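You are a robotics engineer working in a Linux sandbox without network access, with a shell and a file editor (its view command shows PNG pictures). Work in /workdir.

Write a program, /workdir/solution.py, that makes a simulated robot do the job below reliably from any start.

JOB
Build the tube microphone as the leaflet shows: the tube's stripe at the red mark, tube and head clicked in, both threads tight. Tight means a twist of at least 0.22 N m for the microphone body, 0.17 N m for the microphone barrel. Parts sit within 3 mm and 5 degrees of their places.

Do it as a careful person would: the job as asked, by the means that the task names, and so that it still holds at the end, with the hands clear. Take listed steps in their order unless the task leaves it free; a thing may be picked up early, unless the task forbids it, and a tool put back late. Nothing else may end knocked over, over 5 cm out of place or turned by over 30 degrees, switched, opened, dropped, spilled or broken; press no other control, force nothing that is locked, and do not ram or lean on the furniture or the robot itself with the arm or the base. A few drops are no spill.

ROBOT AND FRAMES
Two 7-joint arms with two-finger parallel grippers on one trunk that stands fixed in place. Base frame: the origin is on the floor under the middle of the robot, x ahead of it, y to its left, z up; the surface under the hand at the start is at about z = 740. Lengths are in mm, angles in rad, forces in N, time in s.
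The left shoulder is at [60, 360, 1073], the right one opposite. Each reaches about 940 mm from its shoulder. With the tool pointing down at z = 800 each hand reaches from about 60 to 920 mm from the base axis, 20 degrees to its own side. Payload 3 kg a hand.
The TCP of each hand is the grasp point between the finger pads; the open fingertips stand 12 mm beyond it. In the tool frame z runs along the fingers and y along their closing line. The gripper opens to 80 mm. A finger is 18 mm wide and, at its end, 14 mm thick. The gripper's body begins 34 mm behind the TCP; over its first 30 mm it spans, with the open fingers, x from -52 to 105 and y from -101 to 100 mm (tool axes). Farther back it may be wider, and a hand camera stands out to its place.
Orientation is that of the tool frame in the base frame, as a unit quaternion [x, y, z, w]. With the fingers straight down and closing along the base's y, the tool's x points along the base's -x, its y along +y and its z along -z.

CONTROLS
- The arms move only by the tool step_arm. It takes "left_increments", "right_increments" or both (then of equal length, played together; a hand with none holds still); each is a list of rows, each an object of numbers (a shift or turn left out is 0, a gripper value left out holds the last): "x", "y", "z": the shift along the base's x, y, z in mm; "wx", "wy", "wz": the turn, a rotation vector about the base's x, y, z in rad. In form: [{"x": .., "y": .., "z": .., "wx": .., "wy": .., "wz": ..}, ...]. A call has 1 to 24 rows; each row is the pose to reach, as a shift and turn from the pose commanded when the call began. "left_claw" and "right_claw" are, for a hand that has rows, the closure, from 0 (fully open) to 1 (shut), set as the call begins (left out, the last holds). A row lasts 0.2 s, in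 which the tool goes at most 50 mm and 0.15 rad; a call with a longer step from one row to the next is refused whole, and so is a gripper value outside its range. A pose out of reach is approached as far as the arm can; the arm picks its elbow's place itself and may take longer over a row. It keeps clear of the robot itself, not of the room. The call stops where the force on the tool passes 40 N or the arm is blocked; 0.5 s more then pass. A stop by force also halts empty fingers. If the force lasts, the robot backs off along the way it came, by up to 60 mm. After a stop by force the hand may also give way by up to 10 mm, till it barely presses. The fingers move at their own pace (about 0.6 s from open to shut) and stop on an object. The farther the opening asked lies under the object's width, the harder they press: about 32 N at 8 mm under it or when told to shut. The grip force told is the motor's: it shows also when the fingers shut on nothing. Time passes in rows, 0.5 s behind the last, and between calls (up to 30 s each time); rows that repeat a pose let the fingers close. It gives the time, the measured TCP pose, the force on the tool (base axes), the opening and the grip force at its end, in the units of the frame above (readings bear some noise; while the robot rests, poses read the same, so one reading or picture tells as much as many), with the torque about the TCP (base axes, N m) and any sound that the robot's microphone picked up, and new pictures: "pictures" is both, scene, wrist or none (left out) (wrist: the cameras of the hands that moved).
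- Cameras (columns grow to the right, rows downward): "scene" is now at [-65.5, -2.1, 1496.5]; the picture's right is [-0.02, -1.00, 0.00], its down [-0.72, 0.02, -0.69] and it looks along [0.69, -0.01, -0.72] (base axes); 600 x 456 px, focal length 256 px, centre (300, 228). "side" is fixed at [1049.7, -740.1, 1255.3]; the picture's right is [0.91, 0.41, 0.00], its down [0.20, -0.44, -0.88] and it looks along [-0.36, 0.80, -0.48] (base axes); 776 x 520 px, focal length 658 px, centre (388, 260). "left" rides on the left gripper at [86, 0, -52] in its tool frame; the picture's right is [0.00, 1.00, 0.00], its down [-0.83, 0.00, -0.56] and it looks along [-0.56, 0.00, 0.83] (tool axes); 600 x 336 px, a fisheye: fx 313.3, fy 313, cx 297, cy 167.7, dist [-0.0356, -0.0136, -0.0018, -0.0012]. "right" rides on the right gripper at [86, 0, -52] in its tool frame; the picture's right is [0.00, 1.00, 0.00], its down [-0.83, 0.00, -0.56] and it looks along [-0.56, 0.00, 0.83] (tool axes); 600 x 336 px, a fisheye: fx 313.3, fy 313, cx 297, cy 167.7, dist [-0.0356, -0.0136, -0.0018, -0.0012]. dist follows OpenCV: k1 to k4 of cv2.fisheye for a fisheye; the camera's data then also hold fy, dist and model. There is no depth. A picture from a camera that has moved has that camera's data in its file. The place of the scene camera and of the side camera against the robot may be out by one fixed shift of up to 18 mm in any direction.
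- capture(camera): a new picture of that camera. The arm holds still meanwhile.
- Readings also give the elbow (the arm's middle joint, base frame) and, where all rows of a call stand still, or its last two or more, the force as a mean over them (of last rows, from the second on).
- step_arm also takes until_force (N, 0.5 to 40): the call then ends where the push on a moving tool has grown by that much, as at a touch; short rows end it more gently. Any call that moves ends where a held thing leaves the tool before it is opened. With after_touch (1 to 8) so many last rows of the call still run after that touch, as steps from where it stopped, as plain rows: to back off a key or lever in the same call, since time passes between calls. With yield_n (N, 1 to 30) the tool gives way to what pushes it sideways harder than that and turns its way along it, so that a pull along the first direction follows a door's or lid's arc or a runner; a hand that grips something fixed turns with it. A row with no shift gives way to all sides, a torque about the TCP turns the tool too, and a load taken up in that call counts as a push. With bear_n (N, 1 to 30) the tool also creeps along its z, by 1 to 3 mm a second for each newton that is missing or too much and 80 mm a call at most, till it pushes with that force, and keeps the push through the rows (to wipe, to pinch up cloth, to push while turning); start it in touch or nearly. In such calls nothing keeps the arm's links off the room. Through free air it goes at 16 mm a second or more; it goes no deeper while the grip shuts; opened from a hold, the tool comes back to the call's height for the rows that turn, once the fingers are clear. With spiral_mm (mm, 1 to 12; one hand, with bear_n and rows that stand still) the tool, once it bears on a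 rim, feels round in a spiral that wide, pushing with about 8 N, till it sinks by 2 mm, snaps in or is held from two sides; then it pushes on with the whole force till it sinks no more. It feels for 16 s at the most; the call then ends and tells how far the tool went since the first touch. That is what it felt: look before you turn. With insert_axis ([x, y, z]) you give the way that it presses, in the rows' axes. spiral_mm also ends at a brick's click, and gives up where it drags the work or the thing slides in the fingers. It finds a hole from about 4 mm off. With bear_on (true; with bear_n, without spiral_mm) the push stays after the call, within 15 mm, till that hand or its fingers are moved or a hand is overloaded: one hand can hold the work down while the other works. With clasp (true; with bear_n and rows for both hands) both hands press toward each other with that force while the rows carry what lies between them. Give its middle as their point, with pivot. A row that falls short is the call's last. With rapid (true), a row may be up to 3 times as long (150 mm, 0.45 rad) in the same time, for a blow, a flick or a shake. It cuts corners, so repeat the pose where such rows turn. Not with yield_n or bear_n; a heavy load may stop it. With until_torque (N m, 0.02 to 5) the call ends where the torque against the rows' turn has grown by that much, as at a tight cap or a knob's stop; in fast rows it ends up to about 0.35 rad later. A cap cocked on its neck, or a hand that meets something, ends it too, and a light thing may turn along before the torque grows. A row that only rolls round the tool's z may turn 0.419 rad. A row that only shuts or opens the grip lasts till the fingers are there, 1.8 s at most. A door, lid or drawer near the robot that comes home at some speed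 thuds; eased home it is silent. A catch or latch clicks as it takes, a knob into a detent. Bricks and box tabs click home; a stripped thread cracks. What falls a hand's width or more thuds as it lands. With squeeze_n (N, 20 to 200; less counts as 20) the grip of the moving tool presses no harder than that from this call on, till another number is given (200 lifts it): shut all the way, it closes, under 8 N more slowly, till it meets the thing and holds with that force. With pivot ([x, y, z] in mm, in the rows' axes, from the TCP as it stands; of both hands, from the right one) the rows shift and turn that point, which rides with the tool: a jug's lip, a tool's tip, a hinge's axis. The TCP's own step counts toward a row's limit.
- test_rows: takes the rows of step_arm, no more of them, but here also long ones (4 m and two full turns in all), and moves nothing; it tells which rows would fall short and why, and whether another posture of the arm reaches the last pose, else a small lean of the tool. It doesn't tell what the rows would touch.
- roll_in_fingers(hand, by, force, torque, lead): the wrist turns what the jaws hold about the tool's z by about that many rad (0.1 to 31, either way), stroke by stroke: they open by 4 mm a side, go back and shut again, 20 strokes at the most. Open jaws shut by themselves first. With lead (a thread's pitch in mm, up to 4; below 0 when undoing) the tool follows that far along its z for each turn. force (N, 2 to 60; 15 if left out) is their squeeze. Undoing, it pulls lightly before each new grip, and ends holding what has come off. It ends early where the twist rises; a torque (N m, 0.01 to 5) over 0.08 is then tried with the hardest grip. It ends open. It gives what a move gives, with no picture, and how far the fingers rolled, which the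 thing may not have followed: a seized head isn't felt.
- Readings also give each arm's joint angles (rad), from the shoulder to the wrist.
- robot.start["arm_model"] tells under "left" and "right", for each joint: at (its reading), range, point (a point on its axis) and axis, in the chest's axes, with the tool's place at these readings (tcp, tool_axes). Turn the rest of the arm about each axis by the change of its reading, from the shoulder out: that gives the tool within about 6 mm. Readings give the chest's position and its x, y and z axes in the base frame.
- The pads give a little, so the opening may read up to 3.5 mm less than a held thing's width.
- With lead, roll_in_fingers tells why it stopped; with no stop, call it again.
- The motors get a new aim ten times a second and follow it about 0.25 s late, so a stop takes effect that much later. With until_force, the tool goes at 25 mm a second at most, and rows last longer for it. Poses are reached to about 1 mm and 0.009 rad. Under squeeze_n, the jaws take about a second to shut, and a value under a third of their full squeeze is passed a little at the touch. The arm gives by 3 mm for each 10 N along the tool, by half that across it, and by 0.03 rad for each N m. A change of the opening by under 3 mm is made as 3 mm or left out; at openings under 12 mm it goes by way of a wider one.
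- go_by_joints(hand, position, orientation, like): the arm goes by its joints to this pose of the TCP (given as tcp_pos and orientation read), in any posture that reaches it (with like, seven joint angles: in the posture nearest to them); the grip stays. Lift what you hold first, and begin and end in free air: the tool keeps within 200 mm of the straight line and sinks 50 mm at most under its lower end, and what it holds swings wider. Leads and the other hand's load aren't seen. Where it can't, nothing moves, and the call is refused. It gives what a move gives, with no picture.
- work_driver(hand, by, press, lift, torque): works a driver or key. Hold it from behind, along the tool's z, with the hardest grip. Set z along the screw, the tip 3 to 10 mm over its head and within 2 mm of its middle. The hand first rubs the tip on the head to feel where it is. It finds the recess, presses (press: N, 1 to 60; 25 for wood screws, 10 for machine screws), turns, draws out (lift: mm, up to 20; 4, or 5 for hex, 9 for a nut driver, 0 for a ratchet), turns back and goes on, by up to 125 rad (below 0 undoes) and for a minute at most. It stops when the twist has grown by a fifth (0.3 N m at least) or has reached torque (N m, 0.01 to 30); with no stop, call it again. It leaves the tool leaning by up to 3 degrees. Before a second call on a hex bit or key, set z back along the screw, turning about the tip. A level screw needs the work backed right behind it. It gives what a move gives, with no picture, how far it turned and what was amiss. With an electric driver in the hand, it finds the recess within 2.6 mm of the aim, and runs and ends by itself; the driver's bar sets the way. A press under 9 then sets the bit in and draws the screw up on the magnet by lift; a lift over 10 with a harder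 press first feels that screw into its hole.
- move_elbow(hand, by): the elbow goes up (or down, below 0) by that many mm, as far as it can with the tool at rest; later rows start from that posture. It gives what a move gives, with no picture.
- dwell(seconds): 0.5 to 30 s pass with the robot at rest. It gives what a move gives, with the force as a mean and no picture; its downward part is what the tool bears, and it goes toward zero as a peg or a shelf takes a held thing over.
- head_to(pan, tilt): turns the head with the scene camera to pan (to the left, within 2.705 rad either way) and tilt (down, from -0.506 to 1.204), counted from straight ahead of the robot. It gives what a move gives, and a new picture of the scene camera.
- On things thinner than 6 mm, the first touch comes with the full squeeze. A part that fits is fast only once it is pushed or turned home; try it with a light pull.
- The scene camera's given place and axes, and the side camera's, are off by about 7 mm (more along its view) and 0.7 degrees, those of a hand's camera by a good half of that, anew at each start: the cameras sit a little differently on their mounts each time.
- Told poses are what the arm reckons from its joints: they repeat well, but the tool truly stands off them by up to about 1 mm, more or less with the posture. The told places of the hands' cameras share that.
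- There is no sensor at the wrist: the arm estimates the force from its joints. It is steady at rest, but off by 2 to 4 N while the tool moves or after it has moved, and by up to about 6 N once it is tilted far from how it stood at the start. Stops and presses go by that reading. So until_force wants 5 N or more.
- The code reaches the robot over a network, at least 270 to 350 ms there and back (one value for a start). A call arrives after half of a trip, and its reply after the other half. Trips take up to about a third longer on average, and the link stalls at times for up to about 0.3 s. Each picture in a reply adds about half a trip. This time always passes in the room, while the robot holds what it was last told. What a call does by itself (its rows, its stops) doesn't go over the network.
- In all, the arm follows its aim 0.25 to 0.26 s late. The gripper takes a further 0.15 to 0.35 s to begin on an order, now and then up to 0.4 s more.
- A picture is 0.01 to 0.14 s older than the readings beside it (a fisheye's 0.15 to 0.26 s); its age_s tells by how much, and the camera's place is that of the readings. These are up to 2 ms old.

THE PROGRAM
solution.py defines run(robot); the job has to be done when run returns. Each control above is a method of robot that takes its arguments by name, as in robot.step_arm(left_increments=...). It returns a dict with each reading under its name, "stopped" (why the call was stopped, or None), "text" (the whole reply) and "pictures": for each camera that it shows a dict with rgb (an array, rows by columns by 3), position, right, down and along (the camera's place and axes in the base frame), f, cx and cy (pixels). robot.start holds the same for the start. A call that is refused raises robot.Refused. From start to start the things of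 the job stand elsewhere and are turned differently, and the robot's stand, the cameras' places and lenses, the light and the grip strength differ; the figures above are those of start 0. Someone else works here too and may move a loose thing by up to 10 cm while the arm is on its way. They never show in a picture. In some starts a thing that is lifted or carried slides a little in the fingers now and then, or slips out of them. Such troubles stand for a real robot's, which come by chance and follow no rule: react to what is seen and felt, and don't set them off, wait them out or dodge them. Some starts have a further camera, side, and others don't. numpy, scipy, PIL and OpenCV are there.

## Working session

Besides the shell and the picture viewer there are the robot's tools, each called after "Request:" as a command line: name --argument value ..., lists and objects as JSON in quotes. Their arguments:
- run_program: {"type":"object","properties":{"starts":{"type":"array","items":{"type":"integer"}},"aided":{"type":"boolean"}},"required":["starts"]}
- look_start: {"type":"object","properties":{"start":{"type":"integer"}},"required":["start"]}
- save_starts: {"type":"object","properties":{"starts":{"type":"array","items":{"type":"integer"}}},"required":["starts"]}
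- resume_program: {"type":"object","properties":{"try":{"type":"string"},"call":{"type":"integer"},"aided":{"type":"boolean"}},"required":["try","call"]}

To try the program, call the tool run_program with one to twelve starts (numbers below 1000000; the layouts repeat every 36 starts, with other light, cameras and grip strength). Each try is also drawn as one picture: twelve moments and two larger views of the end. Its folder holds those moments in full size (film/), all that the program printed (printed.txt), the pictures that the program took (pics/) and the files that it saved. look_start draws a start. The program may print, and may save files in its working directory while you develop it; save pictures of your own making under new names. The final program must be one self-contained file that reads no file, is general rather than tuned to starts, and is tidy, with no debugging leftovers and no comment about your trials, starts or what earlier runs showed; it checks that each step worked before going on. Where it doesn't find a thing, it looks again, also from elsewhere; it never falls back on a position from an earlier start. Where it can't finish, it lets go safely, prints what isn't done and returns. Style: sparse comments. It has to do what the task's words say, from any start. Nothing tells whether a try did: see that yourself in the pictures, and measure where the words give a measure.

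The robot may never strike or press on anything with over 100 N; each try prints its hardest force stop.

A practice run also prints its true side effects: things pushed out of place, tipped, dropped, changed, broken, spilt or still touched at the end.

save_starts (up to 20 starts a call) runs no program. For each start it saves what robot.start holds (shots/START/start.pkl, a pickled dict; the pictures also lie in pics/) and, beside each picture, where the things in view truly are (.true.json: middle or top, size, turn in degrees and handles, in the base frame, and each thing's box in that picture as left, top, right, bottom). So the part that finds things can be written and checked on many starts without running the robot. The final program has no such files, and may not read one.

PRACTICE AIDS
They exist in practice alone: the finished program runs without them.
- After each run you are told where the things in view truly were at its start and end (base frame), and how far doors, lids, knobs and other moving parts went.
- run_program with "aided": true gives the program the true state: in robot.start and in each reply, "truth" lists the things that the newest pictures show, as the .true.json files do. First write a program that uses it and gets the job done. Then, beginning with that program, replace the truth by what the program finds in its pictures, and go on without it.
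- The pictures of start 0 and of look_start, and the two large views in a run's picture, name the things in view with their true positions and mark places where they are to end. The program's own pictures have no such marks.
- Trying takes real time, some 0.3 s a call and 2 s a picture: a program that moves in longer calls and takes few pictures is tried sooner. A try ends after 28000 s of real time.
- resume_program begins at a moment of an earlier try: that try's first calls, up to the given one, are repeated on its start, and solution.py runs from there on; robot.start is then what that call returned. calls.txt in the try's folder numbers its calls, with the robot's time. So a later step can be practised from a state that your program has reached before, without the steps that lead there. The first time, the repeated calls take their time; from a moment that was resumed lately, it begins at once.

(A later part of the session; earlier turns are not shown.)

```bash
cd /workdir; mkdir -p dev; cat > dev/truth.py <<'E'
import json,glob,pickle,os
def truth(s):
    T={}
    for f in glob.glob(f'/workdir/shots/{s}/pics/*.true.json'):
        for t in json.load(open(f))['things']:
            T[t['name']]=t
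    return T
def start(s): return pickle.load(open(f'/workdir/shots/{s}/start.pkl','rb'))
E
python3 -c "
import sys; sys.path.insert(0,'dev')
from truth import *
names=['microphone foot','shock washer','microphone body','microphone tube','tube damper ring','microphone barrel','capsule head','pop shield','leaflet']
allk=set()
for n in names:
  print(n)
  for s in range(36):
    T=truth(s); allk|=set(T)
    t=T.get(n)
    print('  ',s,t and (t['centre'],t['size'],t['yaw'],t['tilt'],t['foot_top_z'],[k for k in t if k not in ('name','centre','size','yaw','tilt','foot_top_z','box')]))
print(allk)
" | sed 's/\.0//g'
```

```text
microphone foot
   0 ([775, 28, 762], [170, 110, 45], -165, 0, [740, 785], [])
   1 ([753, 7, 762], [170, 110, 45], -158, 0, [740, 785], [])
   2 ([572, -107, 762], [170, 110, 45], 92, 0, [740, 785], [])
   3 ([852, -262, 762], [170, 110, 45], 180, 0, [740, 785], [])
   4 ([816, 110, 762], [170, 110, 45], -10, 0, [740, 785], [])
   5 ([503, -127, 762], [170, 110, 45], 58, 0, [740, 785], [])
   6 ([646, 101, 762], [170, 110, 45], 89, 0, [740, 785], [])
   7 ([654, -41, 762], [170, 110, 45], -5, 0, [740, 785], [])
   8 ([508, -121, 762], [170, 110, 45], 147, 0, [740, 785], [])
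   9 ([768, 1, 762], [170, 110, 45], -86, 0, [740, 785], [])
   10 ([678, 0, 762], [170, 110, 45], 128, 0, [740, 785], [])
   11 ([561, 23, 762], [170, 110, 45], 16, 0, [740, 785], [])
   12 ([409, -155, 762], [170, 110, 45], 91, 0, [740, 785], [])
   13 ([634, 33, 762], [170, 110, 45], 131, 0, [740, 785], [])
   14 ([756, 131, 762], [170, 110, 45], -129, 0, [740, 785], [])
   15 ([836, 240, 762], [170, 110, 45], -99, 0, [740, 785], [])
   16 ([789, -120, 762], [170, 110, 45], 15, 0, [740, 785], [])
   17 ([643, -24, 762], [170, 110, 45], -119, 0, [740, 785], [])
   18 ([723, 25, 762], [170, 110, 45], -8, 0, [740, 785], [])
   19 ([734, 15, 762], [170, 110, 45], -19, 0, [740, 785], [])
   20 ([814, 91, 762], [170, 110, 45], 131, 0, [740, 785], [])
   21 ([763, -55, 762], [170, 110, 45], -52, 0, [740, 785], [])
   22 ([513, 6, 762], [170, 110, 45], -130, 0, [740, 785], [])
   23 ([746, -52, 762], [170, 110, 45], -152, 0, [740, 785], [])
   24 ([792, -191, 762], [170, 110, 45], 19, 0, [740, 785], [])
   25 ([492, 45, 762], [170, 110, 45], -94, 0, [740, 785], [])
   26 ([769, 127, 762], [170, 110, 45], 130, 0, [740, 785], [])
   27 ([419, 81, 762], [170, 110, 45], -84, 0, [740, 785], [])
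   28 ([642, -67, 762], [170, 110, 45], 154, 0, [740, 785], [])
   29 ([688, -104, 762], [170, 110, 45], 179, 0, [740, 785], [])
   30 ([742, 53, 762], [170, 110, 45], -28, 0, [740, 785], [])
   31 ([572, 37, 762], [170, 110, 45], -87, 0, [740, 785], [])
   32 ([822, 116, 762], [170, 110, 45], -20, 0, [740, 785], [])
   33 ([590, 37, 762], [170, 110, 45], 172, 0, [740, 785], [])
   34 ([692, -119, 762], [170, 110, 45], -18, 0, [740, 785], [])
   35 ([771, -119, 762], [170, 110, 45], 102, 0, [740, 785], [])
shock washer
   0 ([643, -176, 747], [42, 42, 14], -14, 0, [740, 754], [])
   1 ([668, -393, 747], [42, 42, 14], -153, 0, [740, 754], [])
   2 ([689, -113, 747], [42, 42, 14], 138, 0, [740, 754], [])
   3 ([630, -247, 747], [42, 42, 14], 70, 0, [740, 754], [])
   4 ([566, -84, 747], [42, 42, 14], -119, 0, [740, 754], [])
   5 ([703, -38, 747], [42, 42, 14], 117, 0, [740, 754], [])
   6 ([494, 227, 747], [42, 42, 14], -143, 0, [740, 754], [])
   7 ([695, 171, 747], [42, 42, 14], -116, 0, [740, 754], [])
   8 ([505, -303, 747], [42, 42, 14], -9, 0, [740, 754], [])
   9 ([677, -182, 747], [42, 42, 14], 158, 0, [740, 754], [])
   10 ([843, -32, 747], [42, 42, 14], 114, 0, [740, 754], [])
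   11 ([563, 390, 747], [42, 42, 14], 122, 0, [740, 754], [])
   12 ([547, 39, 747], [42, 42, 14], 56, 0, [740, 754], [])
   13 ([456, -90, 747], [42, 42, 14], 82, 0, [740, 754], [])
   14 ([653, -86, 747], [42, 42, 14], -29, 0, [740, 754], [])
   15 ([854, -21, 747], [42, 42, 14], -85, 0, [740, 754], [])
   16 ([816, 68, 747], [42, 42, 14], 46, 0, [740, 754], [])
   17 ([823, -27, 747], [42, 42, 14], 22, 0, [740, 754], [])
   18 ([591, 183, 747], [42, 42, 14], 82, 0, [740, 754], [])
   19 ([525, -123, 747], [42, 42, 14], 51, 0, [740, 754], [])
   20 ([555, -47, 747], [42, 42, 14], 90, 0, [740, 754], [])
   21 ([675, -273, 747], [42, 42, 14], -131, 0, [740, 754], [])
   22 ([678, 230, 747], [42, 42, 14], 3, 0, [740, 754], [])
   23 ([703, 86, 747], [42, 42, 14], 40, 0, [740, 754], [])
   24 ([825, -336, 747], [42, 42, 14], -93, 0, [740, 754], [])
   25 ([771, 12, 747], [42, 42, 14], -133, 0, [740, 754], [])
   26 ([587, 22, 747], [42, 42, 14], -63, 0, [740, 754], [])
   27 ([674, 376, 747], [42, 42, 14], -25, 0, [740, 754], [])
   28 ([833, 46, 747], [42, 42, 14], -33, 0, [740, 754], [])
   29 ([511, 27, 747], [42, 42, 14], 118, 0, [740, 754], [])
   30 ([728, -249, 747], [42, 42, 14], 13, 0, [740, 754], [])
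   31 ([733, -64, 747], [42, 42, 14], 120, 0, [740, 754], [])
   32 ([623, 52, 747], [42, 42, 14], -152, 0, [740, 754], [])
   33 ([754, 9, 747], [42, 42, 14], -47, 0, [740, 754], [])
   34 ([533, -235, 747], [42, 42, 14], 26, 0, [740, 754], [])
   35 ([658, 162, 747], [42, 42, 14], 23, 0, [740, 754], [])
microphone body
   0 ([542, -238, 764], [52, 52, 48], 93, 0, [740, 788], [])
   1 ([598, -80, 764], [52, 52, 48], -50, 0, [740, 788], [])
   2 ([561, -361, 764], [52, 52, 48], 109, 0, [740, 788], [])
   3 ([649, -13, 764], [52, 52, 48], 39, 0, [740, 788], [])
   4 ([783, -122, 764], [52, 52, 48], 177, 0, [740, 788], [])
   5 ([360, 101, 764], [52, 52, 48], -11, 0, [740, 788], [])
   6 ([440, -57, 764], [52, 52, 48], -83, 0, [740, 788], [])
   7 ([598, -182, 764], [52, 52, 48], -84, 0, [740, 788], [])
   8 ([590, 93, 764], [52, 52, 48], -17, 0, [740, 788], [])
   9 ([542, -41, 764], [52, 52, 48], 86, 0, [740, 788], [])
   10 ([776, -223, 764], [52, 52, 48], -114, 0, [740, 788], [])
   11 ([743, -107, 764], [52, 52, 48], 48, 0, [740, 788], [])
   12 ([358, 128, 764], [52, 52, 48], 18, 0, [740, 788], [])
   13 ([402, 194, 764], [52, 52, 48], -52, 0, [740, 788], [])
   14 ([542, -38, 764], [52, 52, 48], 56, 0, [740, 788], [])
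   15 ([665, -224, 764], [52, 52, 48], -9, 0, [740, 788], [])
   16 ([613, -126, 764], [52, 52, 48], 97, 0, [740, 788], [])
   17 ([645, -197, 764], [52, 52, 48], -9, 0, [740, 788], [])
   18 ([570, 34, 764], [52, 52, 48], 173, 0, [740, 788], [])
   19 ([584, -15, 764], [52, 52, 48], 137, 0, [740, 788], [])
   20 ([574, 213, 764], [52, 52, 48], 139, 0, [740, 788], [])
   21 ([569, -41, 764], [52, 52, 48], 26, 0, [740, 788], [])
   22 ([596, 215, 764], [52, 52, 48], 162, 0, [740, 788], [])
   23 ([697, -186, 764], [52, 52, 48], -8, 0, [740, 788], [])
   24 ([618, -91, 764], [52, 52, 48], -171, 0, [740, 788], [])
   25 ([650, 113, 764], [52, 52, 48], -174, 0, [740, 788], [])
   26 ([663, -23, 764], [52, 52, 48], -16, 0, [740, 788], [])
   27 ([444, 296, 764], [52, 52, 48], -56, 0, [740, 788], [])
   28 ([580, -371, 764], [52, 52, 48], -143, 0, [740, 788], [])
   29 ([544, -57, 764], [52, 52, 48], 4, 0, [740, 788], [])
   30 ([533, 94, 764], [52, 52, 48], 5, 0, [740, 788], [])
   31 ([731, 119, 764], [52, 52, 48], 159, 0, [740, 788], [])
   32 ([827, -134, 764], [52, 52, 48], 40, 0, [740, 788], [])
   33 ([805, 121, 764], [52, 52, 48], 43, 0, [740, 788], [])
   34 ([431, -165, 764], [52, 52, 48], -33, 0, [740, 788], [])
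   35 ([804, 154, 764], [52, 52, 48], 98, 0, [740, 788], [])
microphone tube
   0 ([656, 166, 756], [33, 33, 72], -23, 96, [732, 779], [])
   1 ([690, 137, 756], [33, 33, 72], -44, 96, [732, 779], [])
   2 ([678, 135, 756], [33, 33, 72], 149, 96, [732, 779], [])
   3 ([589, 117, 756], [33, 33, 72], 115, 96, [732, 779], [])
   4 ([765, 266, 756], [33, 33, 72], 137, 96, [732, 779], [])
   5 ([553, -286, 756], [33, 33, 72], 136, 96, [732, 779], [])
   6 ([705, -91, 756], [33, 33, 72], -123, 96, [732, 779], [])
   7 ([803, 258, 756], [33, 33, 72], -50, 96, [732, 779], [])
   8 ([588, -287, 756], [33, 33, 72], -5, 96, [732, 779], [])
   9 ([801, 160, 756], [33, 33, 72], -35, 96, [732, 779], [])
   10 ([655, 174, 756], [33, 33, 72], -103, 96, [732, 779], [])
   11 ([570, -175, 756], [33, 33, 72], -103, 96, [732, 779], [])
   12 ([550, -166, 756], [33, 33, 72], -51, 96, [732, 779], [])
   13 ([505, -340, 756], [33, 33, 72], 142, 96, [732, 779], [])
   14 ([568, 238, 756], [33, 33, 72], -129, 96, [732, 779], [])
   15 ([501, 313, 756], [33, 33, 72], -90, 96, [732, 779], [])
   16 ([739, 202, 756], [33, 33, 72], -174, 96, [732, 779], [])
   17 ([651, 179, 756], [33, 33, 72], 157, 96, [732, 779], [])
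   18 ([834, -185, 756], [33, 33, 72], 170, 96, [732, 779], [])
   19 ([534, 216, 756], [33, 33, 72], -125, 96, [733, 779], [])
   20 ([752, 273, 756], [33, 33, 72], -147, 96, [732, 779], [])
   21 ([542, 187, 756], [33, 33, 72], 150, 96, [732, 779], [])
   22 ([773, -226, 756], [33, 33, 72], -16, 96, [732, 779], [])
   23 ([670, 311, 756], [33, 33, 72], 171, 96, [732, 779], [])
   24 ([626, 43, 756], [33, 33, 72], -70, 96, [732, 779], [])
   25 ([686, -250, 756], [33, 33, 72], 146, 96, [732, 779], [])
   26 ([559, 249, 756], [33, 33, 72], -152, 96, [732, 779], [])
   27 ([547, -174, 756], [33, 33, 72], -63, 96, [732, 779], [])
   28 ([586, 92, 756], [33, 33, 72], 52, 96, [731, 781], [])
   29 ([430, -237, 756], [33, 33, 72], 69, 96, [733, 779], [])
   30 ([537, 262, 758], [33, 33, 72], -153, 102, [731, 785], [])
   31 ([600, 203, 756], [33, 33, 72], 61, 96, [732, 779], [])
   32 ([435, 218, 756], [33, 33, 72], 53, 96, [732, 779], [])
   33 ([642, 166, 756], [33, 33, 72], -33, 96, [732, 779], [])
   34 ([743, -324, 756], [33, 33, 72], -177, 96, [733, 778], [])
   35 ([843, 228, 756], [33, 33, 72], -109, 96, [732, 779], [])
tube damper ring
   0 ([498, 58, 746], [38, 38, 12], 52, 0, [740, 752], [])
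   1 ([492, 207, 746], [38, 38, 12], 101, 0, [740, 752], [])
   2 ([818, 37, 746], [38, 38, 12], -52, 0, [740, 752], [])
   3 ([752, 222, 746], [38, 38, 12], 68, 0, [740, 752], [])
   4 ([519, 222, 746], [38, 38, 12], -53, 0, [740, 752], [])
   5 ([739, -149, 746], [38, 38, 12], -127, 0, [740, 752], [])
   6 ([589, -139, 746], [38, 38, 12], 165, 0, [740, 752], [])
   7 ([578, 211, 746], [38, 38, 12], 127, 0, [740, 752], [])
   8 ([750, -115, 746], [38, 38, 12], 121, 0, [740, 752], [])
   9 ([754, -157, 746], [38, 38, 12], -82, 0, [740, 752], [])
   10 ([790, 343, 746], [38, 38, 12], 50, 0, [740, 752], [])
   11 ([429, -233, 746], [38, 38, 12], 4, 0, [740, 752], [])
   12 ([656, -123, 746], [38, 38, 12], 9, 0, [740, 752], [])
   13 ([402, -14, 746], [38, 38, 12], -153, 0, [740, 752], [])
   14 ([793, 362, 746], [38, 38, 12], 92, 0, [740, 752], [])
   15 ([658, 171, 746], [38, 38, 12], 71, 0, [740, 752], [])
   16 ([759, 326, 746], [38, 38, 12], 134, 0, [740, 752], [])
   17 ([771, 217, 746], [38, 38, 12], -34, 0, [740, 752], [])
   18 ([580, -360, 746], [38, 38, 12], -116, 0, [740, 752], [])
   19 ([526, 432, 746], [38, 38, 12], -74, 0, [740, 752], [])
   20 ([516, 332, 746], [38, 38, 12], -114, 0, [740, 752], [])
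   21 ([711, 108, 746], [38, 38, 12], -103, 0, [740, 752], [])
   22 ([480, -236, 746], [38, 38, 12], 83, 0, [740, 752], [])
   23 ([573, 44, 746], [38, 38, 12], 5, 0, [740, 752], [])
   24 ([845, -63, 746], [38, 38, 12], -17, 0, [740, 752], [])
   25 ([725, -124, 746], [38, 38, 12], -177, 0, [740, 752], [])
   26 ([576, 169, 746], [38, 38, 12], -105, 0, [740, 752], [])
   27 ([542, -282, 746], [38, 38, 12], 171, 0, [740, 752], [])
   28 ([534, 89, 746], [38, 38, 12], -27, 0, [740, 752], [])
   29 ([451, -100, 746], [38, 38, 12], -68, 0, [740, 752], [])
   30 ([600, 81, 746], [38, 38, 12], 12, 0, [740, 752], [])
   31 ([730, 276, 746], [38, 38, 12], 52, 0, [740, 752], [])
   32 ([738, 233, 746], [38, 38, 12], -93, 0, [740, 752], [])
   33 ([703, 198, 746], [38, 38, 12], -163, 0, [740, 752], [])
   34 ([584, 9, 746], [38, 38, 12], 122, 0, [740, 752], [])
   35 ([572, 256, 746], [38, 38, 12], -87, 0, [740, 752], [])
microphone barrel
   0 ([692, -355, 766], [52, 52, 104], 154, 90, [740, 792], [])
   1 ([687, -202, 766], [52, 52, 104], 160, 90, [740, 792], [])
   2 ([679, -295, 766], [52, 52, 104], 91, 90, [740, 792], [])
   3 ([794, -8, 766], [52, 52, 104], -177, 90, [740, 792], [])
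   4 ([625, 90, 766], [52, 52, 104], -77, 90, [740, 792], [])
   5 ([653, 95, 766], [52, 52, 104], -76, 90, [740, 792], [])
   6 ([445, 113, 766], [52, 52, 104], 99, 90, [740, 792], [])
   7 ([675, -285, 766], [52, 52, 104], 127, 90, [740, 792], [])
   8 ([739, 8, 766], [52, 52, 104], -12, 90, [740, 792], [])
   9 ([593, -328, 766], [52, 52, 104], 76, 90, [740, 792], [])
   10 ([552, -282, 766], [52, 52, 104], 172, 90, [740, 792], [])
   11 ([783, 238, 766], [52, 52, 104], 54, 90, [740, 792], [])
   12 ([617, 146, 766], [52, 52, 104], -71, 90, [740, 792], [])
   13 ([529, -189, 766], [52, 52, 104], -75, 90, [740, 792], [])
   14 ([835, -167, 766], [52, 52, 104], 103, 90, [740, 792], [])
   15 ([664, -60, 766], [52, 52, 104], 149, 90, [740, 792], [])
   16 ([620, 53, 766], [52, 52, 104], -67, 90, [740, 792], [])
   17 ([758, -233, 766], [52, 52, 104], -14, 90, [740, 792], [])
   18 ([620, 319, 766], [52, 52, 104], -126, 90, [740, 792], [])
   19 ([858, -148, 766], [52, 52, 104], -5, 90, [740, 792], [])
   20 ([631, 63, 766], [52, 52, 104], 30, 90, [740, 792], [])
   21 ([553, -216, 766], [52, 52, 104], -137, 90, [740, 792], [])
   22 ([693, 67, 766], [52, 52, 104], 67, 90, [740, 792], [])
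   23 ([609, -243, 766], [52, 52, 104], 69, 90, [740, 792], [])
   24 ([608, -335, 766], [52, 52, 104], -39, 90, [740, 792], [])
   25 ([685, -34, 766], [52, 52, 104], -88, 90, [740, 792], [])
   26 ([856, -88, 766], [52, 52, 104], 15, 90, [740, 792], [])
   27 ([648, -62, 766], [52, 52, 104], -163, 90, [740, 792], [])
   28 ([812, -112, 766], [52, 52, 104], -63, 90, [740, 792], [])
   29 ([641, 119, 766], [52, 52, 104], 49, 90, [740, 792], [])
   30 ([654, -139, 766], [52, 52, 104], -48, 90, [740, 792], [])
   31 ([696, -322, 766], [52, 52, 104], -93, 90, [740, 792], [])
   32 ([733, -393, 766], [52, 52, 104], 68, 90, [740, 792], [])
   33 ([612, -174, 766], [52, 52, 104], 9, 90, [740, 792], [])
   34 ([582, 129, 766], [52, 52, 104], 67, 90, [740, 792], [])
   35 ([620, 55, 766], [52, 52, 104], 108, 90, [740, 792], [])
capsule head
   0 ([532, 222, 760], [50, 50, 71], -154, 67, [718, 802], [])
   1 ([759, 164, 765], [50, 50, 71], -96, 90, [740, 790], [])
   2 ([692, 242, 765], [50, 50, 71], -179, 90, [740, 790], [])
   3 ([449, 326, 765], [50, 50, 71], -52, 90, [740, 790], [])
   4 ([508, 360, 765], [50, 50, 71], 168, 90, [740, 790], [])
   5 ([695, -442, 765], [50, 50, 71], 75, 90, [740, 790], [])
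   6 ([506, -150, 765], [50, 50, 71], -169, 90, [740, 790], [])
   7 ([636, 360, 769], [50, 50, 71], -1, 126, [724, 815], [])
   8 ([611, -478, 765], [50, 50, 71], 167, 90, [740, 790], [])
   9 ([748, 295, 765], [50, 50, 71], -139, 90, [740, 790], [])
   10 ([517, 353, 765], [50, 50, 71], 129, 90, [740, 790], [])
   11 ([634, -312, 765], [50, 50, 71], 100, 90, [740, 790], [])
   12 ([597, -276, 765], [50, 50, 71], -134, 90, [740, 790], [])
   13 ([419, -304, 765], [50, 50, 71], -2, 90, [740, 790], [])
   14 ([529, 316, 770], [50, 50, 71], -176, 127, [721, 819], [])
   15 ([575, 431, 765], [50, 50, 71], -3, 90, [740, 790], [])
   16 ([504, 190, 765], [50, 50, 71], 168, 90, [740, 790], [])
   17 ([442, 258, 765], [50, 50, 71], 19, 90, [740, 790], [])
   18 ([689, -255, 765], [50, 50, 71], 128, 90, [740, 790], [])
   19 ([738, 317, 765], [50, 50, 71], -179, 90, [740, 790], [])
   20 ([790, 410, 765], [50, 50, 71], -29, 90, [740, 790], [])
   21 ([763, 226, 765], [50, 50, 71], -177, 90, [740, 790], [])
   22 ([703, -335, 765], [50, 50, 71], -89, 91, [739, 791], [])
   23 ([793, 339, 765], [50, 50, 71], 40, 90, [740, 790], [])
   24 ([805, 47, 765], [50, 50, 71], -112, 90, [740, 790], [])
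   25 ([897, -312, 760], [50, 50, 71], 160, 67, [718, 802], [])
   26 ([759, 441, 765], [50, 50, 71], -25, 90, [740, 790], [])
   27 ([427, -175, 765], [50, 50, 71], 13, 90, [740, 790], [])
   28 ([745, 232, 765], [50, 50, 71], -89, 90, [740, 790], [])
   29 ([506, -472, 765], [50, 50, 71], 75, 90, [740, 790], [])
   30 ([502, 358, 765], [50, 50, 71], 93, 90, [740, 790], [])
   31 ([505, 242, 765], [50, 50, 71], -149, 90, [730, 800], [])
   32 ([641, 269, 765], [50, 50, 71], 125, 90, [740, 790], [])
   33 ([652, 421, 765], [50, 50, 71], -135, 90, [740, 790], [])
   34 ([594, -351, 770], [50, 50, 71], -112, 127, [721, 819], [])
   35 ([648, 261, 765], [50, 50, 71], -85, 90, [740, 790], [])
pop shield
   0 ([590, 332, 852], [18, 80, 220], 90, 0, [742, 962], [])
   1 ([590, 282, 852], [18, 80, 220], 90, 0, [742, 962], [])
   2 ([590, 332, 852], [18, 80, 220], 90, 0, [742, 962], [])
   3 ([590, 332, 852], [18, 80, 220], 90, 0, [742, 962], [])
   4 ([590, 432, 852], [18, 80, 220], 90, 0, [742, 962], [])
   5 ([710, -382, 852], [18, 80, 220], -90, 0, [742, 962], [])
   6 ([710, -382, 852], [18, 80, 220], -90, 0, [742, 962], [])
   7 ([590, 432, 852], [18, 80, 220], 90, 0, [742, 962], [])
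   8 ([710, -582, 852], [18, 80, 220], -90, 0, [742, 962], [])
   9 ([590, 332, 852], [18, 80, 220], 90, 0, [742, 962], [])
   10 ([640, 382, 852], [18, 80, 220], 90, 0, [742, 962], [])
   11 ([710, -382, 852], [18, 80, 220], -90, 0, [742, 962], [])
   12 ([660, -332, 852], [18, 80, 220], -90, 0, [742, 962], [])
   13 ([660, -432, 852], [18, 80, 220], -90, 0, [742, 962], [])
   14 ([590, 482, 852], [18, 80, 220], 90, 0, [742, 962], [])
   15 ([590, 382, 852], [18, 80, 220], 90, 0, [742, 962], [])
   16 ([590, 382, 852], [18, 80, 220], 90, 0, [742, 962], [])
   17 ([590, 332, 852], [18, 80, 220], 90, 0, [742, 962], [])
   18 ([760, -332, 852], [18, 80, 220], -90, 0, [742, 962], [])
   19 ([590, 482, 852], [18, 80, 220], 90, 0, [742, 962], [])
   20 ([590, 432, 852], [18, 80, 220], 90, 0, [742, 962], [])
   21 ([590, 332, 852], [18, 80, 220], 90, 0, [742, 962], [])
   22 ([710, -282, 852], [18, 80, 220], -90, 0, [742, 962], [])
   23 ([590, 432, 852], [18, 80, 220], 90, 0, [742, 962], [])
   24 ([640, 282, 852], [18, 80, 220], 90, 0, [742, 962], [])
   25 ([760, -432, 852], [18, 80, 220], -90, 0, [742, 962], [])
   26 ([590, 482, 852], [18, 80, 220], 90, 0, [742, 962], [])
   27 ([660, -332, 852], [18, 80, 220], -90, 0, [742, 962], [])
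   28 ([590, 332, 852], [18, 80, 220], 90, 0, [742, 962], [])
   29 ([660, -432, 852], [18, 80, 220], -90, 0, [742, 962], [])
   30 ([590, 382, 852], [18, 80, 220], 90, 0, [742, 962], [])
   31 ([590, 432, 852], [18, 80, 220], 90, 0, [742, 962], [])
   32 ([590, 332, 852], [18, 80, 220], 90, 0, [742, 962], [])
   33 ([590, 482, 852], [18, 80, 220], 90, 0, [742, 962], [])
   34 ([710, -482, 852], [18, 80, 220], -90, 0, [742, 962], [])
   35 ([590, 482, 852], [18, 80, 220], 90, 0, [742, 962], [])
leaflet
   0 ([356, -42, 873], [420, 193, 265], 90, 0, [740, 1005], [])
   1 ([367, -62, 873], [420, 193, 265], 92, 0, [740, 1005], [])
   2 ([368, -41, 873], [420, 193, 265], 92, 0, [740, 1005], [])
   3 ([363, -35, 873], [420, 193, 265], 93, 0, [740, 1005], [])
   4 ([365, 48, 873], [420, 193, 265], 90, 0, [740, 1005], [])
   5 None
   6 ([913, 36, 873], [420, 193, 265], -96, 0, [740, 1005], [])
   7 ([382, 10, 873], [420, 193, 265], 94, 0, [740, 1005], [])
   8 ([936, -252, 873], [420, 193, 265], -87, 0, [740, 1005], [])
   9 ([368, -16, 873], [420, 193, 265], 89, 0, [740, 1005], [])
   10 ([415, 30, 873], [420, 193, 265], 88, 0, [740, 1005], [])
   11 ([926, -75, 873], [420, 193, 265], -96, 0, [740, 1005], [])
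   12 ([881, 23, 873], [420, 193, 265], -91, 0, [740, 1005], [])
   13 ([868, -180, 873], [420, 193, 265], -83, 0, [740, 1005], [])
   14 ([355, 136, 873], [420, 193, 265], 89, 0, [740, 1005], [])
   15 ([361, 30, 873], [420, 193, 265], 90, 0, [740, 1005], [])
   16 ([361, 30, 873], [420, 193, 265], 90, 0, [740, 1005], [])
   17 ([402, -44, 873], [420, 193, 265], 96, 0, [740, 1005], [])
   18 None
   19 ([361, 130, 873], [420, 193, 265], 90, 0, [740, 1005], [])
   20 ([361, 80, 873], [420, 193, 265], 90, 0, [740, 1005], [])
   21 ([396, 93, 873], [420, 193, 265], 86, 0, [740, 1005], [])
   22 ([918, 25, 873], [420, 193, 265], -88, 0, [740, 1005], [])
   23 ([410, 97, 873], [420, 193, 265], 91, 0, [740, 1005], [])
   24 ([405, -92, 873], [420, 193, 265], 91, 0, [740, 1005], [])
   25 ([950, 37, 873], [420, 193, 265], -95, 0, [740, 1005], [])
   26 ([380, 106, 873], [420, 193, 265], 86, 0, [740, 1005], [])
   27 ([879, 74, 873], [420, 193, 265], -90, 0, [740, 1005], [])
   28 ([378, -72, 873], [420, 193, 265], 88, 0, [740, 1005], [])
   29 ([889, -80, 873], [420, 193, 265], -90, 0, [740, 1005], [])
   30 ([363, 67, 873], [420, 193, 265], 92, 0, [740, 1005], [])
   31 ([364, 38, 873], [420, 193, 265], 93, 0, [740, 1005], [])
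   32 ([434, -62, 873], [420, 193, 265], 76, 0, [740, 1005], [])
   33 ([374, 167, 873], [420, 193, 265], 93, 0, [740, 1005], [])
   34 None
   35 ([356, 76, 873], [420, 193, 265], 91, 0, [740, 1005], [])
{'tube damper ring', 'drum head', 'capsule head', 'microphone tube', 'leaflet', 'shock washer', 'microphone foot', 'pop shield', 'microphone barrel', 'microphone body'}
```

```bash
cd /workdir; python3 -c "
import sys; sys.path.insert(0,'dev')
from truth import *
import numpy as np, cv2
ims=[]
for s in range(36):
    d=start(s); p=d['pictures']
    print(s,list(p),d['left_tcp_pos'],d['right_tcp_pos'],p['scene']['position'],p['scene']['f'],p['left']['f'],p['left']['dist'],p['right']['f'],p['right']['cx'],p['right']['cy'], d['head pan, tilt'])
    im=p['scene']['rgb'].copy(); cv2.putText(im,str(s),(5,30),0,1,(255,255,0),2); ims.append(im)
for k in range(3):
    m=np.vstack([np.hstack(ims[k*12+r*3:k*12+r*3+3]) for r in range(4)])
    cv2.imwrite(f'/tmp/m{k}.png',m[...,::-1])
"
```

```text
0 ['scene', 'right', 'left', 'side'] [605.2, 134.3, 1040.0] [609.9, -329.4, 1090.8] [ -65.5   -2.1 1496.5] 255.7 313.3 [-0.0356 -0.0136 -0.0018 -0.0012] 313.3 297.0 167.7 [-0.021, 0.806]
1 ['scene', 'right', 'left', 'side'] [612.9, 298.8, 1079.9] [596.9, -320.8, 1070.1] [ -63.9    1.5 1498.9] 260.1 313.3 [-0.0356 -0.0136 -0.0018 -0.0012] 313.3 297.0 167.7 [0.014, 0.782]
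2 ['scene', 'right', 'left', 'side'] [429.9, 559.0, 1063.1] [528.2, -390.4, 1025.5] [ -70.    10.3 1491.1] 274.8 313.3 [-0.0356 -0.0136 -0.0018 -0.0012] 313.3 297.0 167.7 [0.108, 0.862]
3 ['scene', 'right', 'left', 'side'] [496.5, 135.8, 1076.2] [528.3, -282.4, 1069.7] [ -66.3    3.4 1495.5] 281.7 313.3 [-0.0356 -0.0136 -0.0018 -0.0012] 313.3 297.0 167.7 [0.035, 0.817]
4 ['scene', 'right', 'left', 'side'] [507.7, 299.7, 1051.7] [625.9, -156.1, 1090.1] [ -67.4   20.6 1497. ] 302.4 313.3 [-0.0356 -0.0136 -0.0018 -0.0012] 313.3 297.0 167.7 [0.209, 0.801]
5 ['scene', 'right', 'left', 'side'] [524.6, 233.1, 1052.5] [490.0, -300.3, 997.4] [ -69.4   -9.3 1491.7] 243.3 313.3 [-0.0356 -0.0136 -0.0018 -0.0012] 313.3 297.0 167.7 [-0.098, 0.855]
6 ['scene', 'right', 'left', 'side'] [619.5, 223.5, 1027.8] [637.2, -255.6, 995.4] [ -64.5   -8.2 1498.7] 251.0 313.3 [-0.0356 -0.0136 -0.0018 -0.0012] 313.3 297.0 167.7 [-0.082, 0.784]
7 ['scene', 'right', 'left', 'side'] [630.9, 224.1, 1031.9] [570.2, -261.1, 1057.2] [ -62.9   10.8 1501.5] 300.5 313.3 [-0.0356 -0.0136 -0.0018 -0.0012] 313.3 297.0 167.7 [0.106, 0.756]
8 ['scene', 'right', 'left', 'side'] [664.8, 208.4, 1054.7] [613.0, -296.7, 1074.3] [ -74.2  -28.3 1490.6] 260.8 313.3 [-0.0356 -0.0136 -0.0018 -0.0012] 313.3 297.0 167.7 [-0.305, 0.867]
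9 ['scene', 'right', 'left', 'side'] [528.4, 118.9, 1006.7] [480.7, -316.7, 1008.6] [ -65.    -2.4 1497.3] 278.4 313.3 [-0.0356 -0.0136 -0.0018 -0.0012] 313.3 297.0 167.7 [-0.024, 0.798]
10 ['scene', 'right', 'left', 'side'] [557.0, 177.7, 1014.3] [532.8, -305.3, 1072.6] [ -64.8    3.7 1497.6] 273.2 313.3 [-0.0356 -0.0136 -0.0018 -0.0012] 313.3 297.0 167.7 [0.037, 0.794]
11 ['scene', 'right', 'left', 'side'] [581.9, 231.7, 1024.6] [639.9, -277.5, 1051.0] [ -64.9    1.9 1497.4] 250.7 313.3 [-0.0356 -0.0136 -0.0018 -0.0012] 313.3 297.0 167.7 [0.019, 0.796]
12 ['scene', 'right', 'left', 'side'] [541.5, 181.6, 1038.1] [562.2, -215.5, 1026.6] [ -68.4   -6.8 1492.8] 245.8 313.3 [-0.0356 -0.0136 -0.0018 -0.0012] 313.3 297.0 167.7 [-0.072, 0.845]
13 ['scene', 'right', 'left', 'side'] [556.3, 262.8, 1063.3] [551.4, -192.4, 1060.9] [ -69.5  -17.8 1493.2] 271.9 313.3 [-0.0356 -0.0136 -0.0018 -0.0012] 313.3 297.0 167.7 [-0.187, 0.84]
14 ['scene', 'right', 'left', 'side'] [538.1, 353.5, 1033.2] [546.0, -123.0, 990.2] [ -67.3   14.8 1495.7] 230.8 313.3 [-0.0356 -0.0136 -0.0018 -0.0012] 313.3 297.0 167.7 [0.152, 0.815]
15 ['scene', 'right', 'left', 'side'] [550.5, 254.3, 1031.1] [641.9, -143.8, 1022.1] [ -64.8   14.7 1499.2] 229.8 313.3 [-0.0356 -0.0136 -0.0018 -0.0012] 313.3 297.0 167.7 [0.147, 0.778]
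16 ['scene', 'right', 'left', 'side'] [603.0, 202.5, 1086.3] [536.1, -203.1, 1003.9] [ -66.7   13.2 1496.2] 271.9 313.3 [-0.0356 -0.0136 -0.0018 -0.0012] 313.3 297.0 167.7 [0.136, 0.81]
17 ['scene', 'right', 'left', 'side'] [603.9, 169.6, 1051.6] [556.2, -257.9, 1012.9] [ -67.     8.  1494.7] 306.7 313.3 [-0.0356 -0.0136 -0.0018 -0.0012] 313.3 297.0 167.7 [0.082, 0.824]
18 ['scene', 'right', 'left', 'side'] [606.6, 205.9, 1046.8] [509.3, -238.1, 1045.4] [ -67.1   -9.9 1495.1] 303.2 313.3 [-0.0356 -0.0136 -0.0018 -0.0012] 313.3 297.0 167.7 [-0.101, 0.82]
19 ['scene', 'right', 'left', 'side'] [568.7, 237.0, 1022.5] [539.2, -210.2, 1036.2] [ -67.4   19.7 1496.6] 309.7 313.3 [-0.0356 -0.0136 -0.0018 -0.0012] 313.3 297.0 167.7 [0.201, 0.805]
20 ['scene', 'right', 'left', 'side'] [524.8, 350.3, 1085.8] [483.2, -36.8, 994.7] [ -69.1   32.2 1499.1] 292.6 313.3 [-0.0356 -0.0136 -0.0018 -0.0012] 313.3 297.0 167.7 [0.326, 0.778]
21 ['scene', 'right', 'left', 'side'] [627.2, 277.1, 1051.7] [487.4, -251.5, 1039.0] [ -65.8    5.3 1496.2] 235.4 313.3 [-0.0356 -0.0136 -0.0018 -0.0012] 313.3 297.0 167.7 [0.052, 0.808]
22 ['scene', 'right', 'left', 'side'] [484.6, 210.1, 1043.6] [641.4, -209.5, 991.9] [ -65.6   -9.2 1497.1] 243.8 313.3 [-0.0356 -0.0136 -0.0018 -0.0012] 313.3 297.0 167.7 [-0.093, 0.799]
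23 ['scene', 'right', 'left', 'side'] [522.6, 114.0, 1073.4] [531.1, -392.3, 1063.7] [ -63.5    8.6 1500.2] 254.8 313.3 [-0.0356 -0.0136 -0.0018 -0.0012] 313.3 297.0 167.7 [0.086, 0.768]
24 ['scene', 'right', 'left', 'side'] [425.1, 567.7, 1089.0] [519.8, -367.7, 1052.6] [-6.2900e+01  7.0000e-01  1.5006e+03] 281.1 313.3 [-0.0356 -0.0136 -0.0018 -0.0012] 313.3 297.0 167.7 [0.007, 0.766]
25 ['scene', 'right', 'left', 'side'] [613.9, 232.8, 984.7] [506.6, -253.7, 1042.4] [ -65.1  -14.8 1498.7] 231.8 313.3 [-0.0356 -0.0136 -0.0018 -0.0012] 313.3 297.0 167.7 [-0.148, 0.784]
26 ['scene', 'right', 'left', 'side'] [630.5, 271.5, 1043.8] [552.4, -210.6, 1017.7] [ -65.9   25.4 1500.9] 311.5 313.3 [-0.0356 -0.0136 -0.0018 -0.0012] 313.3 297.0 167.7 [0.253, 0.763]
27 ['scene', 'right', 'left', 'side'] [624.6, 282.2, 1085.9] [586.3, -179.8, 1006.7] [ -68.1   -3.1 1493. ] 265.7 313.3 [-0.0356 -0.0136 -0.0018 -0.0012] 313.3 297.0 167.7 [-0.033, 0.843]
28 ['scene', 'right', 'left', 'side'] [689.3, 108.8, 1049.2] [447.3, -292.5, 1012.5] [ -63.8    1.5 1499.1] 237.3 313.3 [-0.0356 -0.0136 -0.0018 -0.0012] 313.3 297.0 167.7 [0.016, 0.78]
29 ['scene', 'right', 'left', 'side'] [623.5, 208.2, 1042.7] [589.2, -331.7, 1054.6] [ -67.1  -21.1 1497.6] 304.5 313.3 [-0.0356 -0.0136 -0.0018 -0.0012] 313.3 297.0 167.7 [-0.213, 0.794]
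30 ['scene', 'right', 'left', 'side'] [514.9, 277.1, 1050.6] [526.1, -219.0, 1036.8] [ -55.7   -2.5 1514.1] 247.4 313.3 [-0.0356 -0.0136 -0.0018 -0.0012] 313.3 297.0 167.7 [-0.023, 0.635]
31 ['scene', 'right', 'left', 'side'] [608.7, 341.3, 1072.3] [539.4, -165.3, 1063.9] [ -65.5   11.3 1497.6] 255.7 313.3 [-0.0356 -0.0136 -0.0018 -0.0012] 313.3 297.0 167.7 [0.115, 0.796]
32 ['scene', 'right', 'left', 'side'] [604.3, 284.9, 1002.8] [542.7, -227.0, 1006.1] [ -66.5    2.  1495. ] 282.6 313.3 [-0.0356 -0.0136 -0.0018 -0.0012] 313.3 297.0 167.7 [0.021, 0.82]
33 ['scene', 'right', 'left', 'side'] [552.1, 317.0, 1026.7] [543.6, -180.7, 1039.0] [ -66.5   19.  1497.8] 226.6 313.3 [-0.0356 -0.0136 -0.0018 -0.0012] 313.3 297.0 167.7 [0.194, 0.792]
34 ['scene', 'right', 'left', 'side'] [606.0, 257.7, 1057.1] [501.7, -258.6, 1066.3] [ -66.9  -13.2 1495.8] 291.2 313.3 [-0.0356 -0.0136 -0.0018 -0.0012] 313.3 297.0 167.7 [-0.134, 0.813]
35 ['scene', 'right', 'left', 'side'] [576.2, 264.7, 1037.5] [569.7, -242.2, 1030.7] [ -64.8   24.1 1502.2] 311.1 313.3 [-0.0356 -0.0136 -0.0018 -0.0012] 313.3 297.0 167.7 [0.237, 0.75]
```

View /tmp/m0.png

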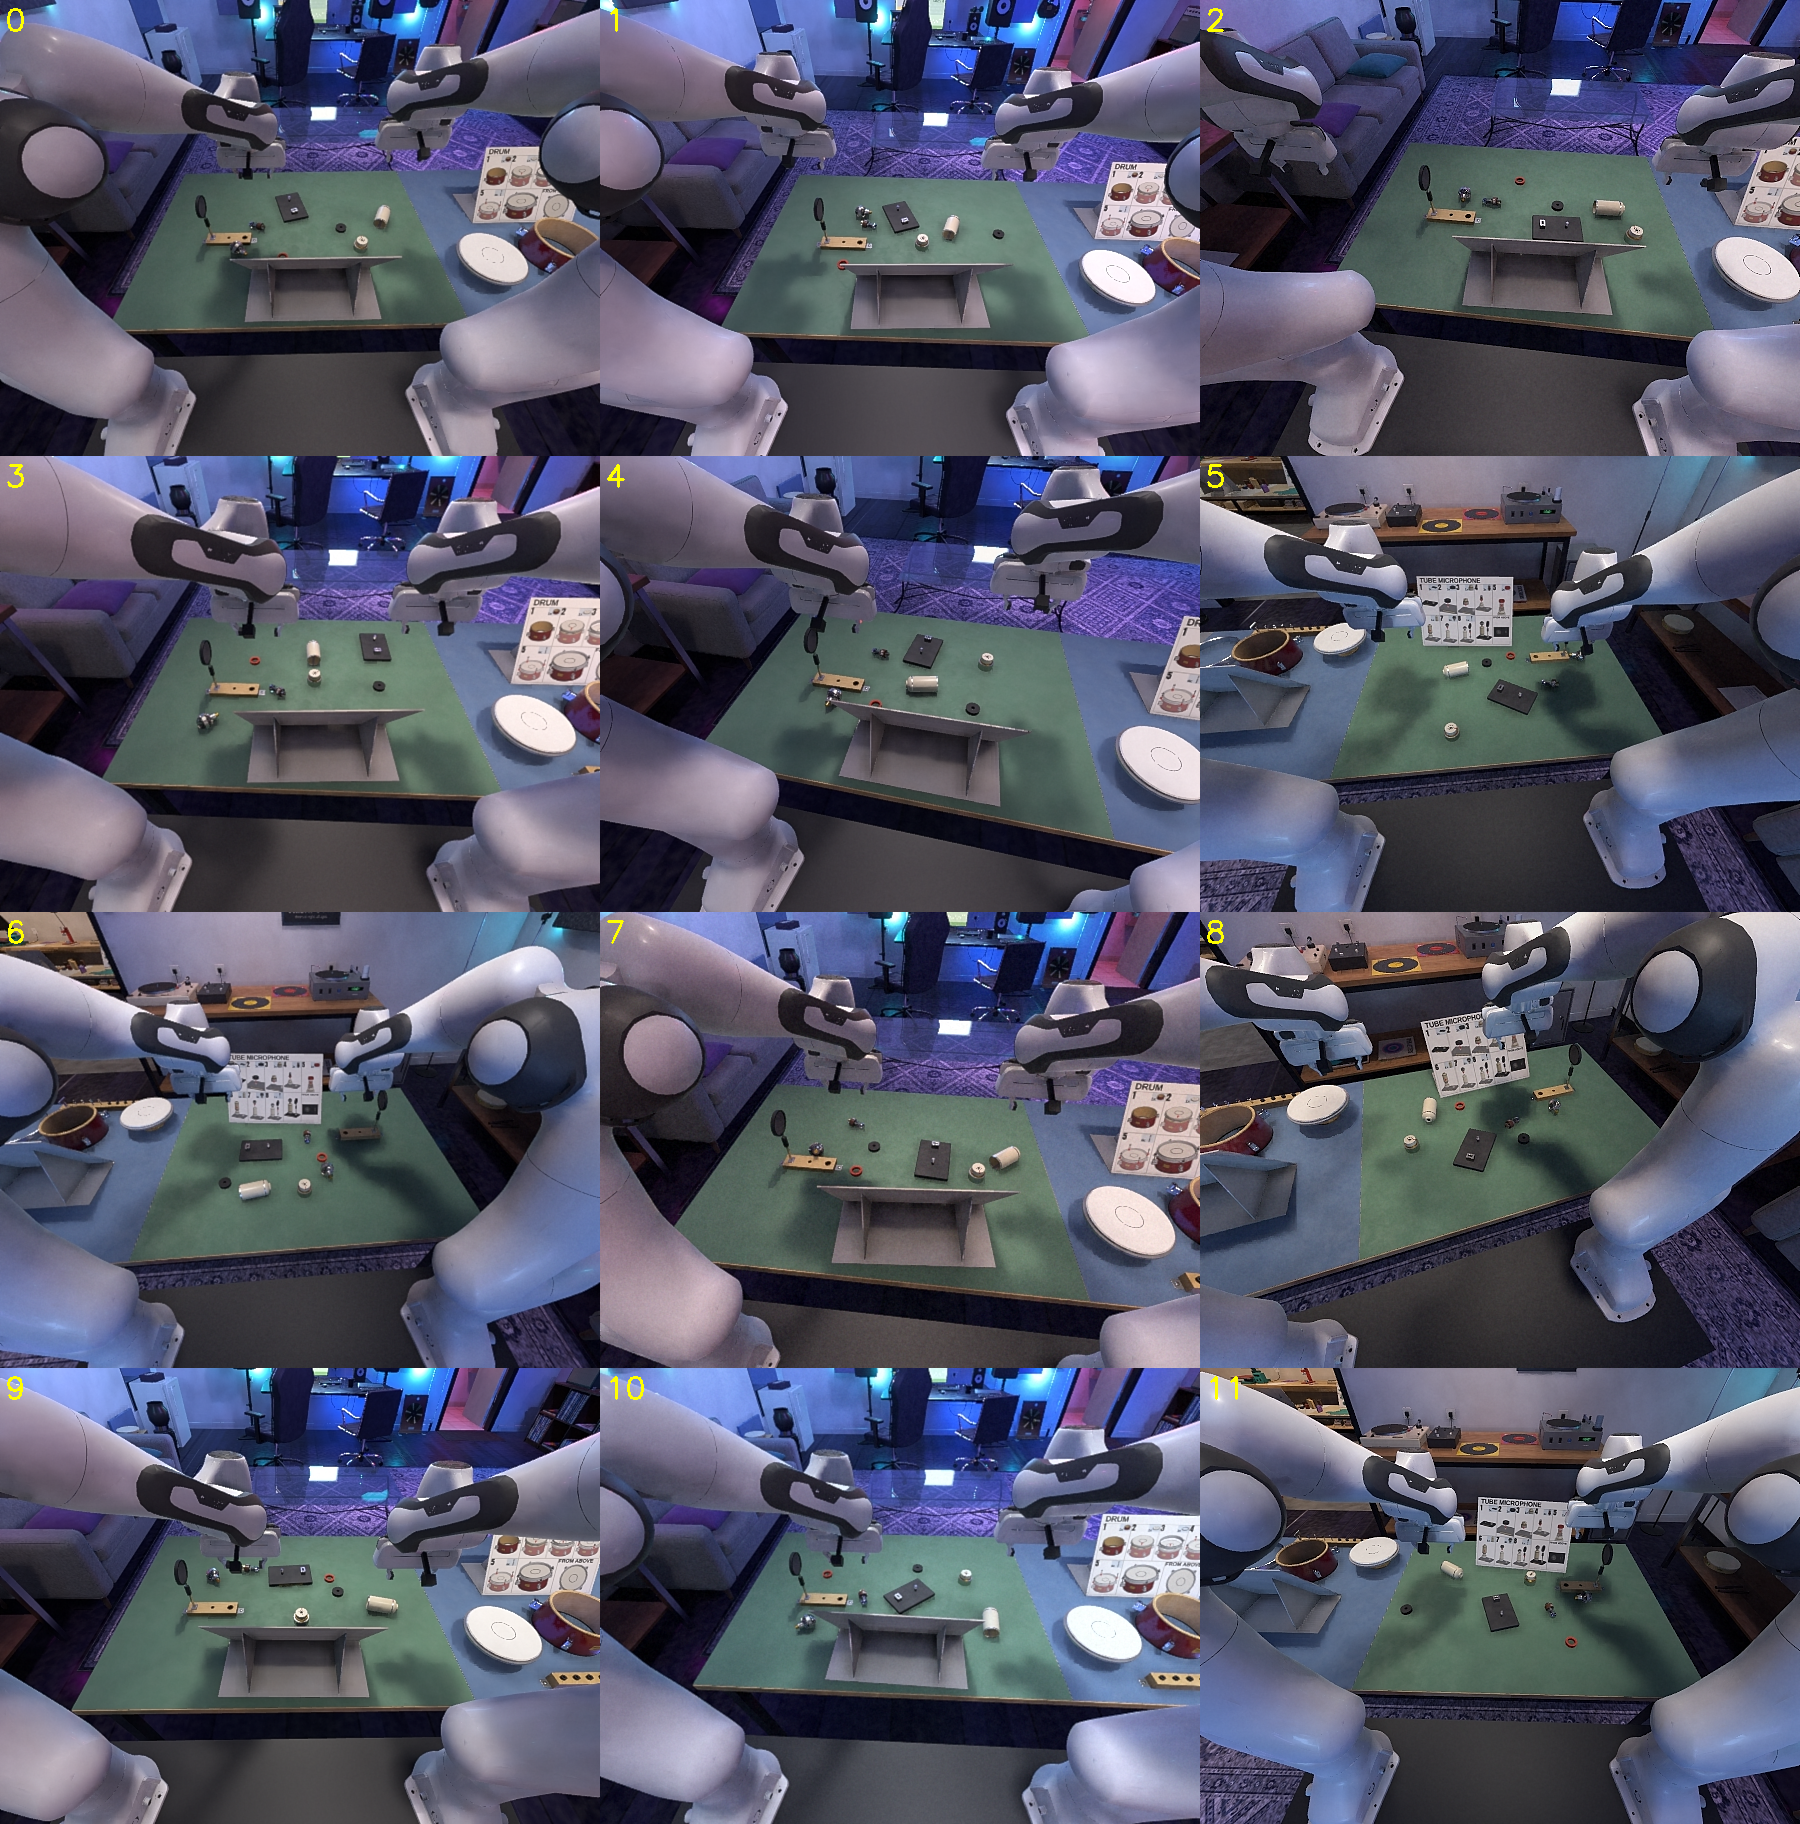

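```bash
cd /workdir; cat > dev/base0.py <<'E'
import numpy as np, cv2, pickle, time
from scipy.spatial.transform import Rotation as Rot
A=np.array
def unit(v):
    v=np.asarray(v,float); return v/np.linalg.norm(v)
def rv(v): return Rot.from_rotvec(np.asarray(v,float)).as_matrix()
def rz(a): return rv([0,0,a])
DOWN=A([[-1.,0,0],[0,1,0],[0,0,-1]])
CAMP=A([86.,0,-52]); CAMR=A([[0,1,0],[-0.8273,0,-0.5618],[-0.5618,0,0.8273]]).T
class Bot:
    def __init__(s,robot):
        s.r=robot; s.last=robot.start; s.cmd={h:s.pose(h) for h in('left','right')}; s.n=0
    def pose(s,h):
        return A(s.last[h+'_tcp_pos'],float),Rot.from_quat(s.last[h+'_orientation']).as_matrix()
    def call(s,name,**k):
        r=getattr(s.r,name)(**k); s.last={**s.last,**r}; return r
    def move(s,h,p=None,R=None,claw=None,v=45,w=0.13,hold=0,**k):
        p0,R0=s.cmd[h]
        p=p0 if p is None else A(p,float); R=R0 if R is None else R
        d=p-p0; t=Rot.from_matrix(R@R0.T).as_rotvec()
        n=int(max(1,np.ceil(np.linalg.norm(d)/v),np.ceil(np.linalg.norm(t)/w)))
        if n+hold>24:
            s.move(h,p0+d/2,rv(t/2)@R0,claw,v,w); return s.move(h,p,R,claw,v,w,hold,**k)
        rows=[dict(zip(('x','y','z','wx','wy','wz'),map(float,np.r_[d,t]*min(1,(i+1)/n)))) for i in range(n+hold)]
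        k[h+'_increments']=rows
        if claw is not None: k[h+'_claw']=claw
        r=s.call('step_arm',**k)
        s.cmd[h]=(p,R)
        pm,Rm=s.pose(h)
        if r['stopped'] or np.linalg.norm(pm-p)>4:
            print('  stop',r['stopped'],pm,p); s.cmd[h]=(pm,Rm)
        return r
    def snap(s,c,name):
        r=s.call('capture',camera=c); p=r['pictures'][c]
        pickle.dump((p,{k:v for k,v in s.last.items() if k!='pictures'}),open(name+'.pkl','wb'))
        cv2.imwrite(name+'.png',p['rgb'][...,::-1]); return p
def look_pose(target,along,right,dist):
    along=unit(along); right=unit(right-along*np.dot(right,along))
    C=A([right,np.cross(along,right),along]).T
    R=C@CAMR.T
    return A(target)-along*dist-R@CAMP,R
E
cat dev/base0.py > solution.py; cat >> solution.py <<'E'
def run(robot):
    b=Bot(robot)
    print(robot.start.get('truth'))
    t0=time.time()
    c=A([881,23,873.])
    n=unit([-0.83,0,0.56]); up=A([0.56,0,0.83])
    b.move('right',[500,-400,1100])
    i=0
    for u,v,d in [(0,0,330),(140,60,190),(0,60,190),(-140,60,190),(-140,-55,190),(0,-55,190),(140,-55,190)]:
        p,R=look_pose(c+A([0,u,0])+up*v,-n,A([0,1,0.]),d)
        r=b.move('left',p,R)
        if i==0: print(r['text'])
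        b.snap('left','leaf%d'%i); i+=1
        print(time.time()-t0)
    rows=[dict(x=0,y=0,z=100),dict(x=900,y=0,z=100)]
    r=robot.test_rows(left_increments=rows); print(r)
E
```

```text
(no output)
```

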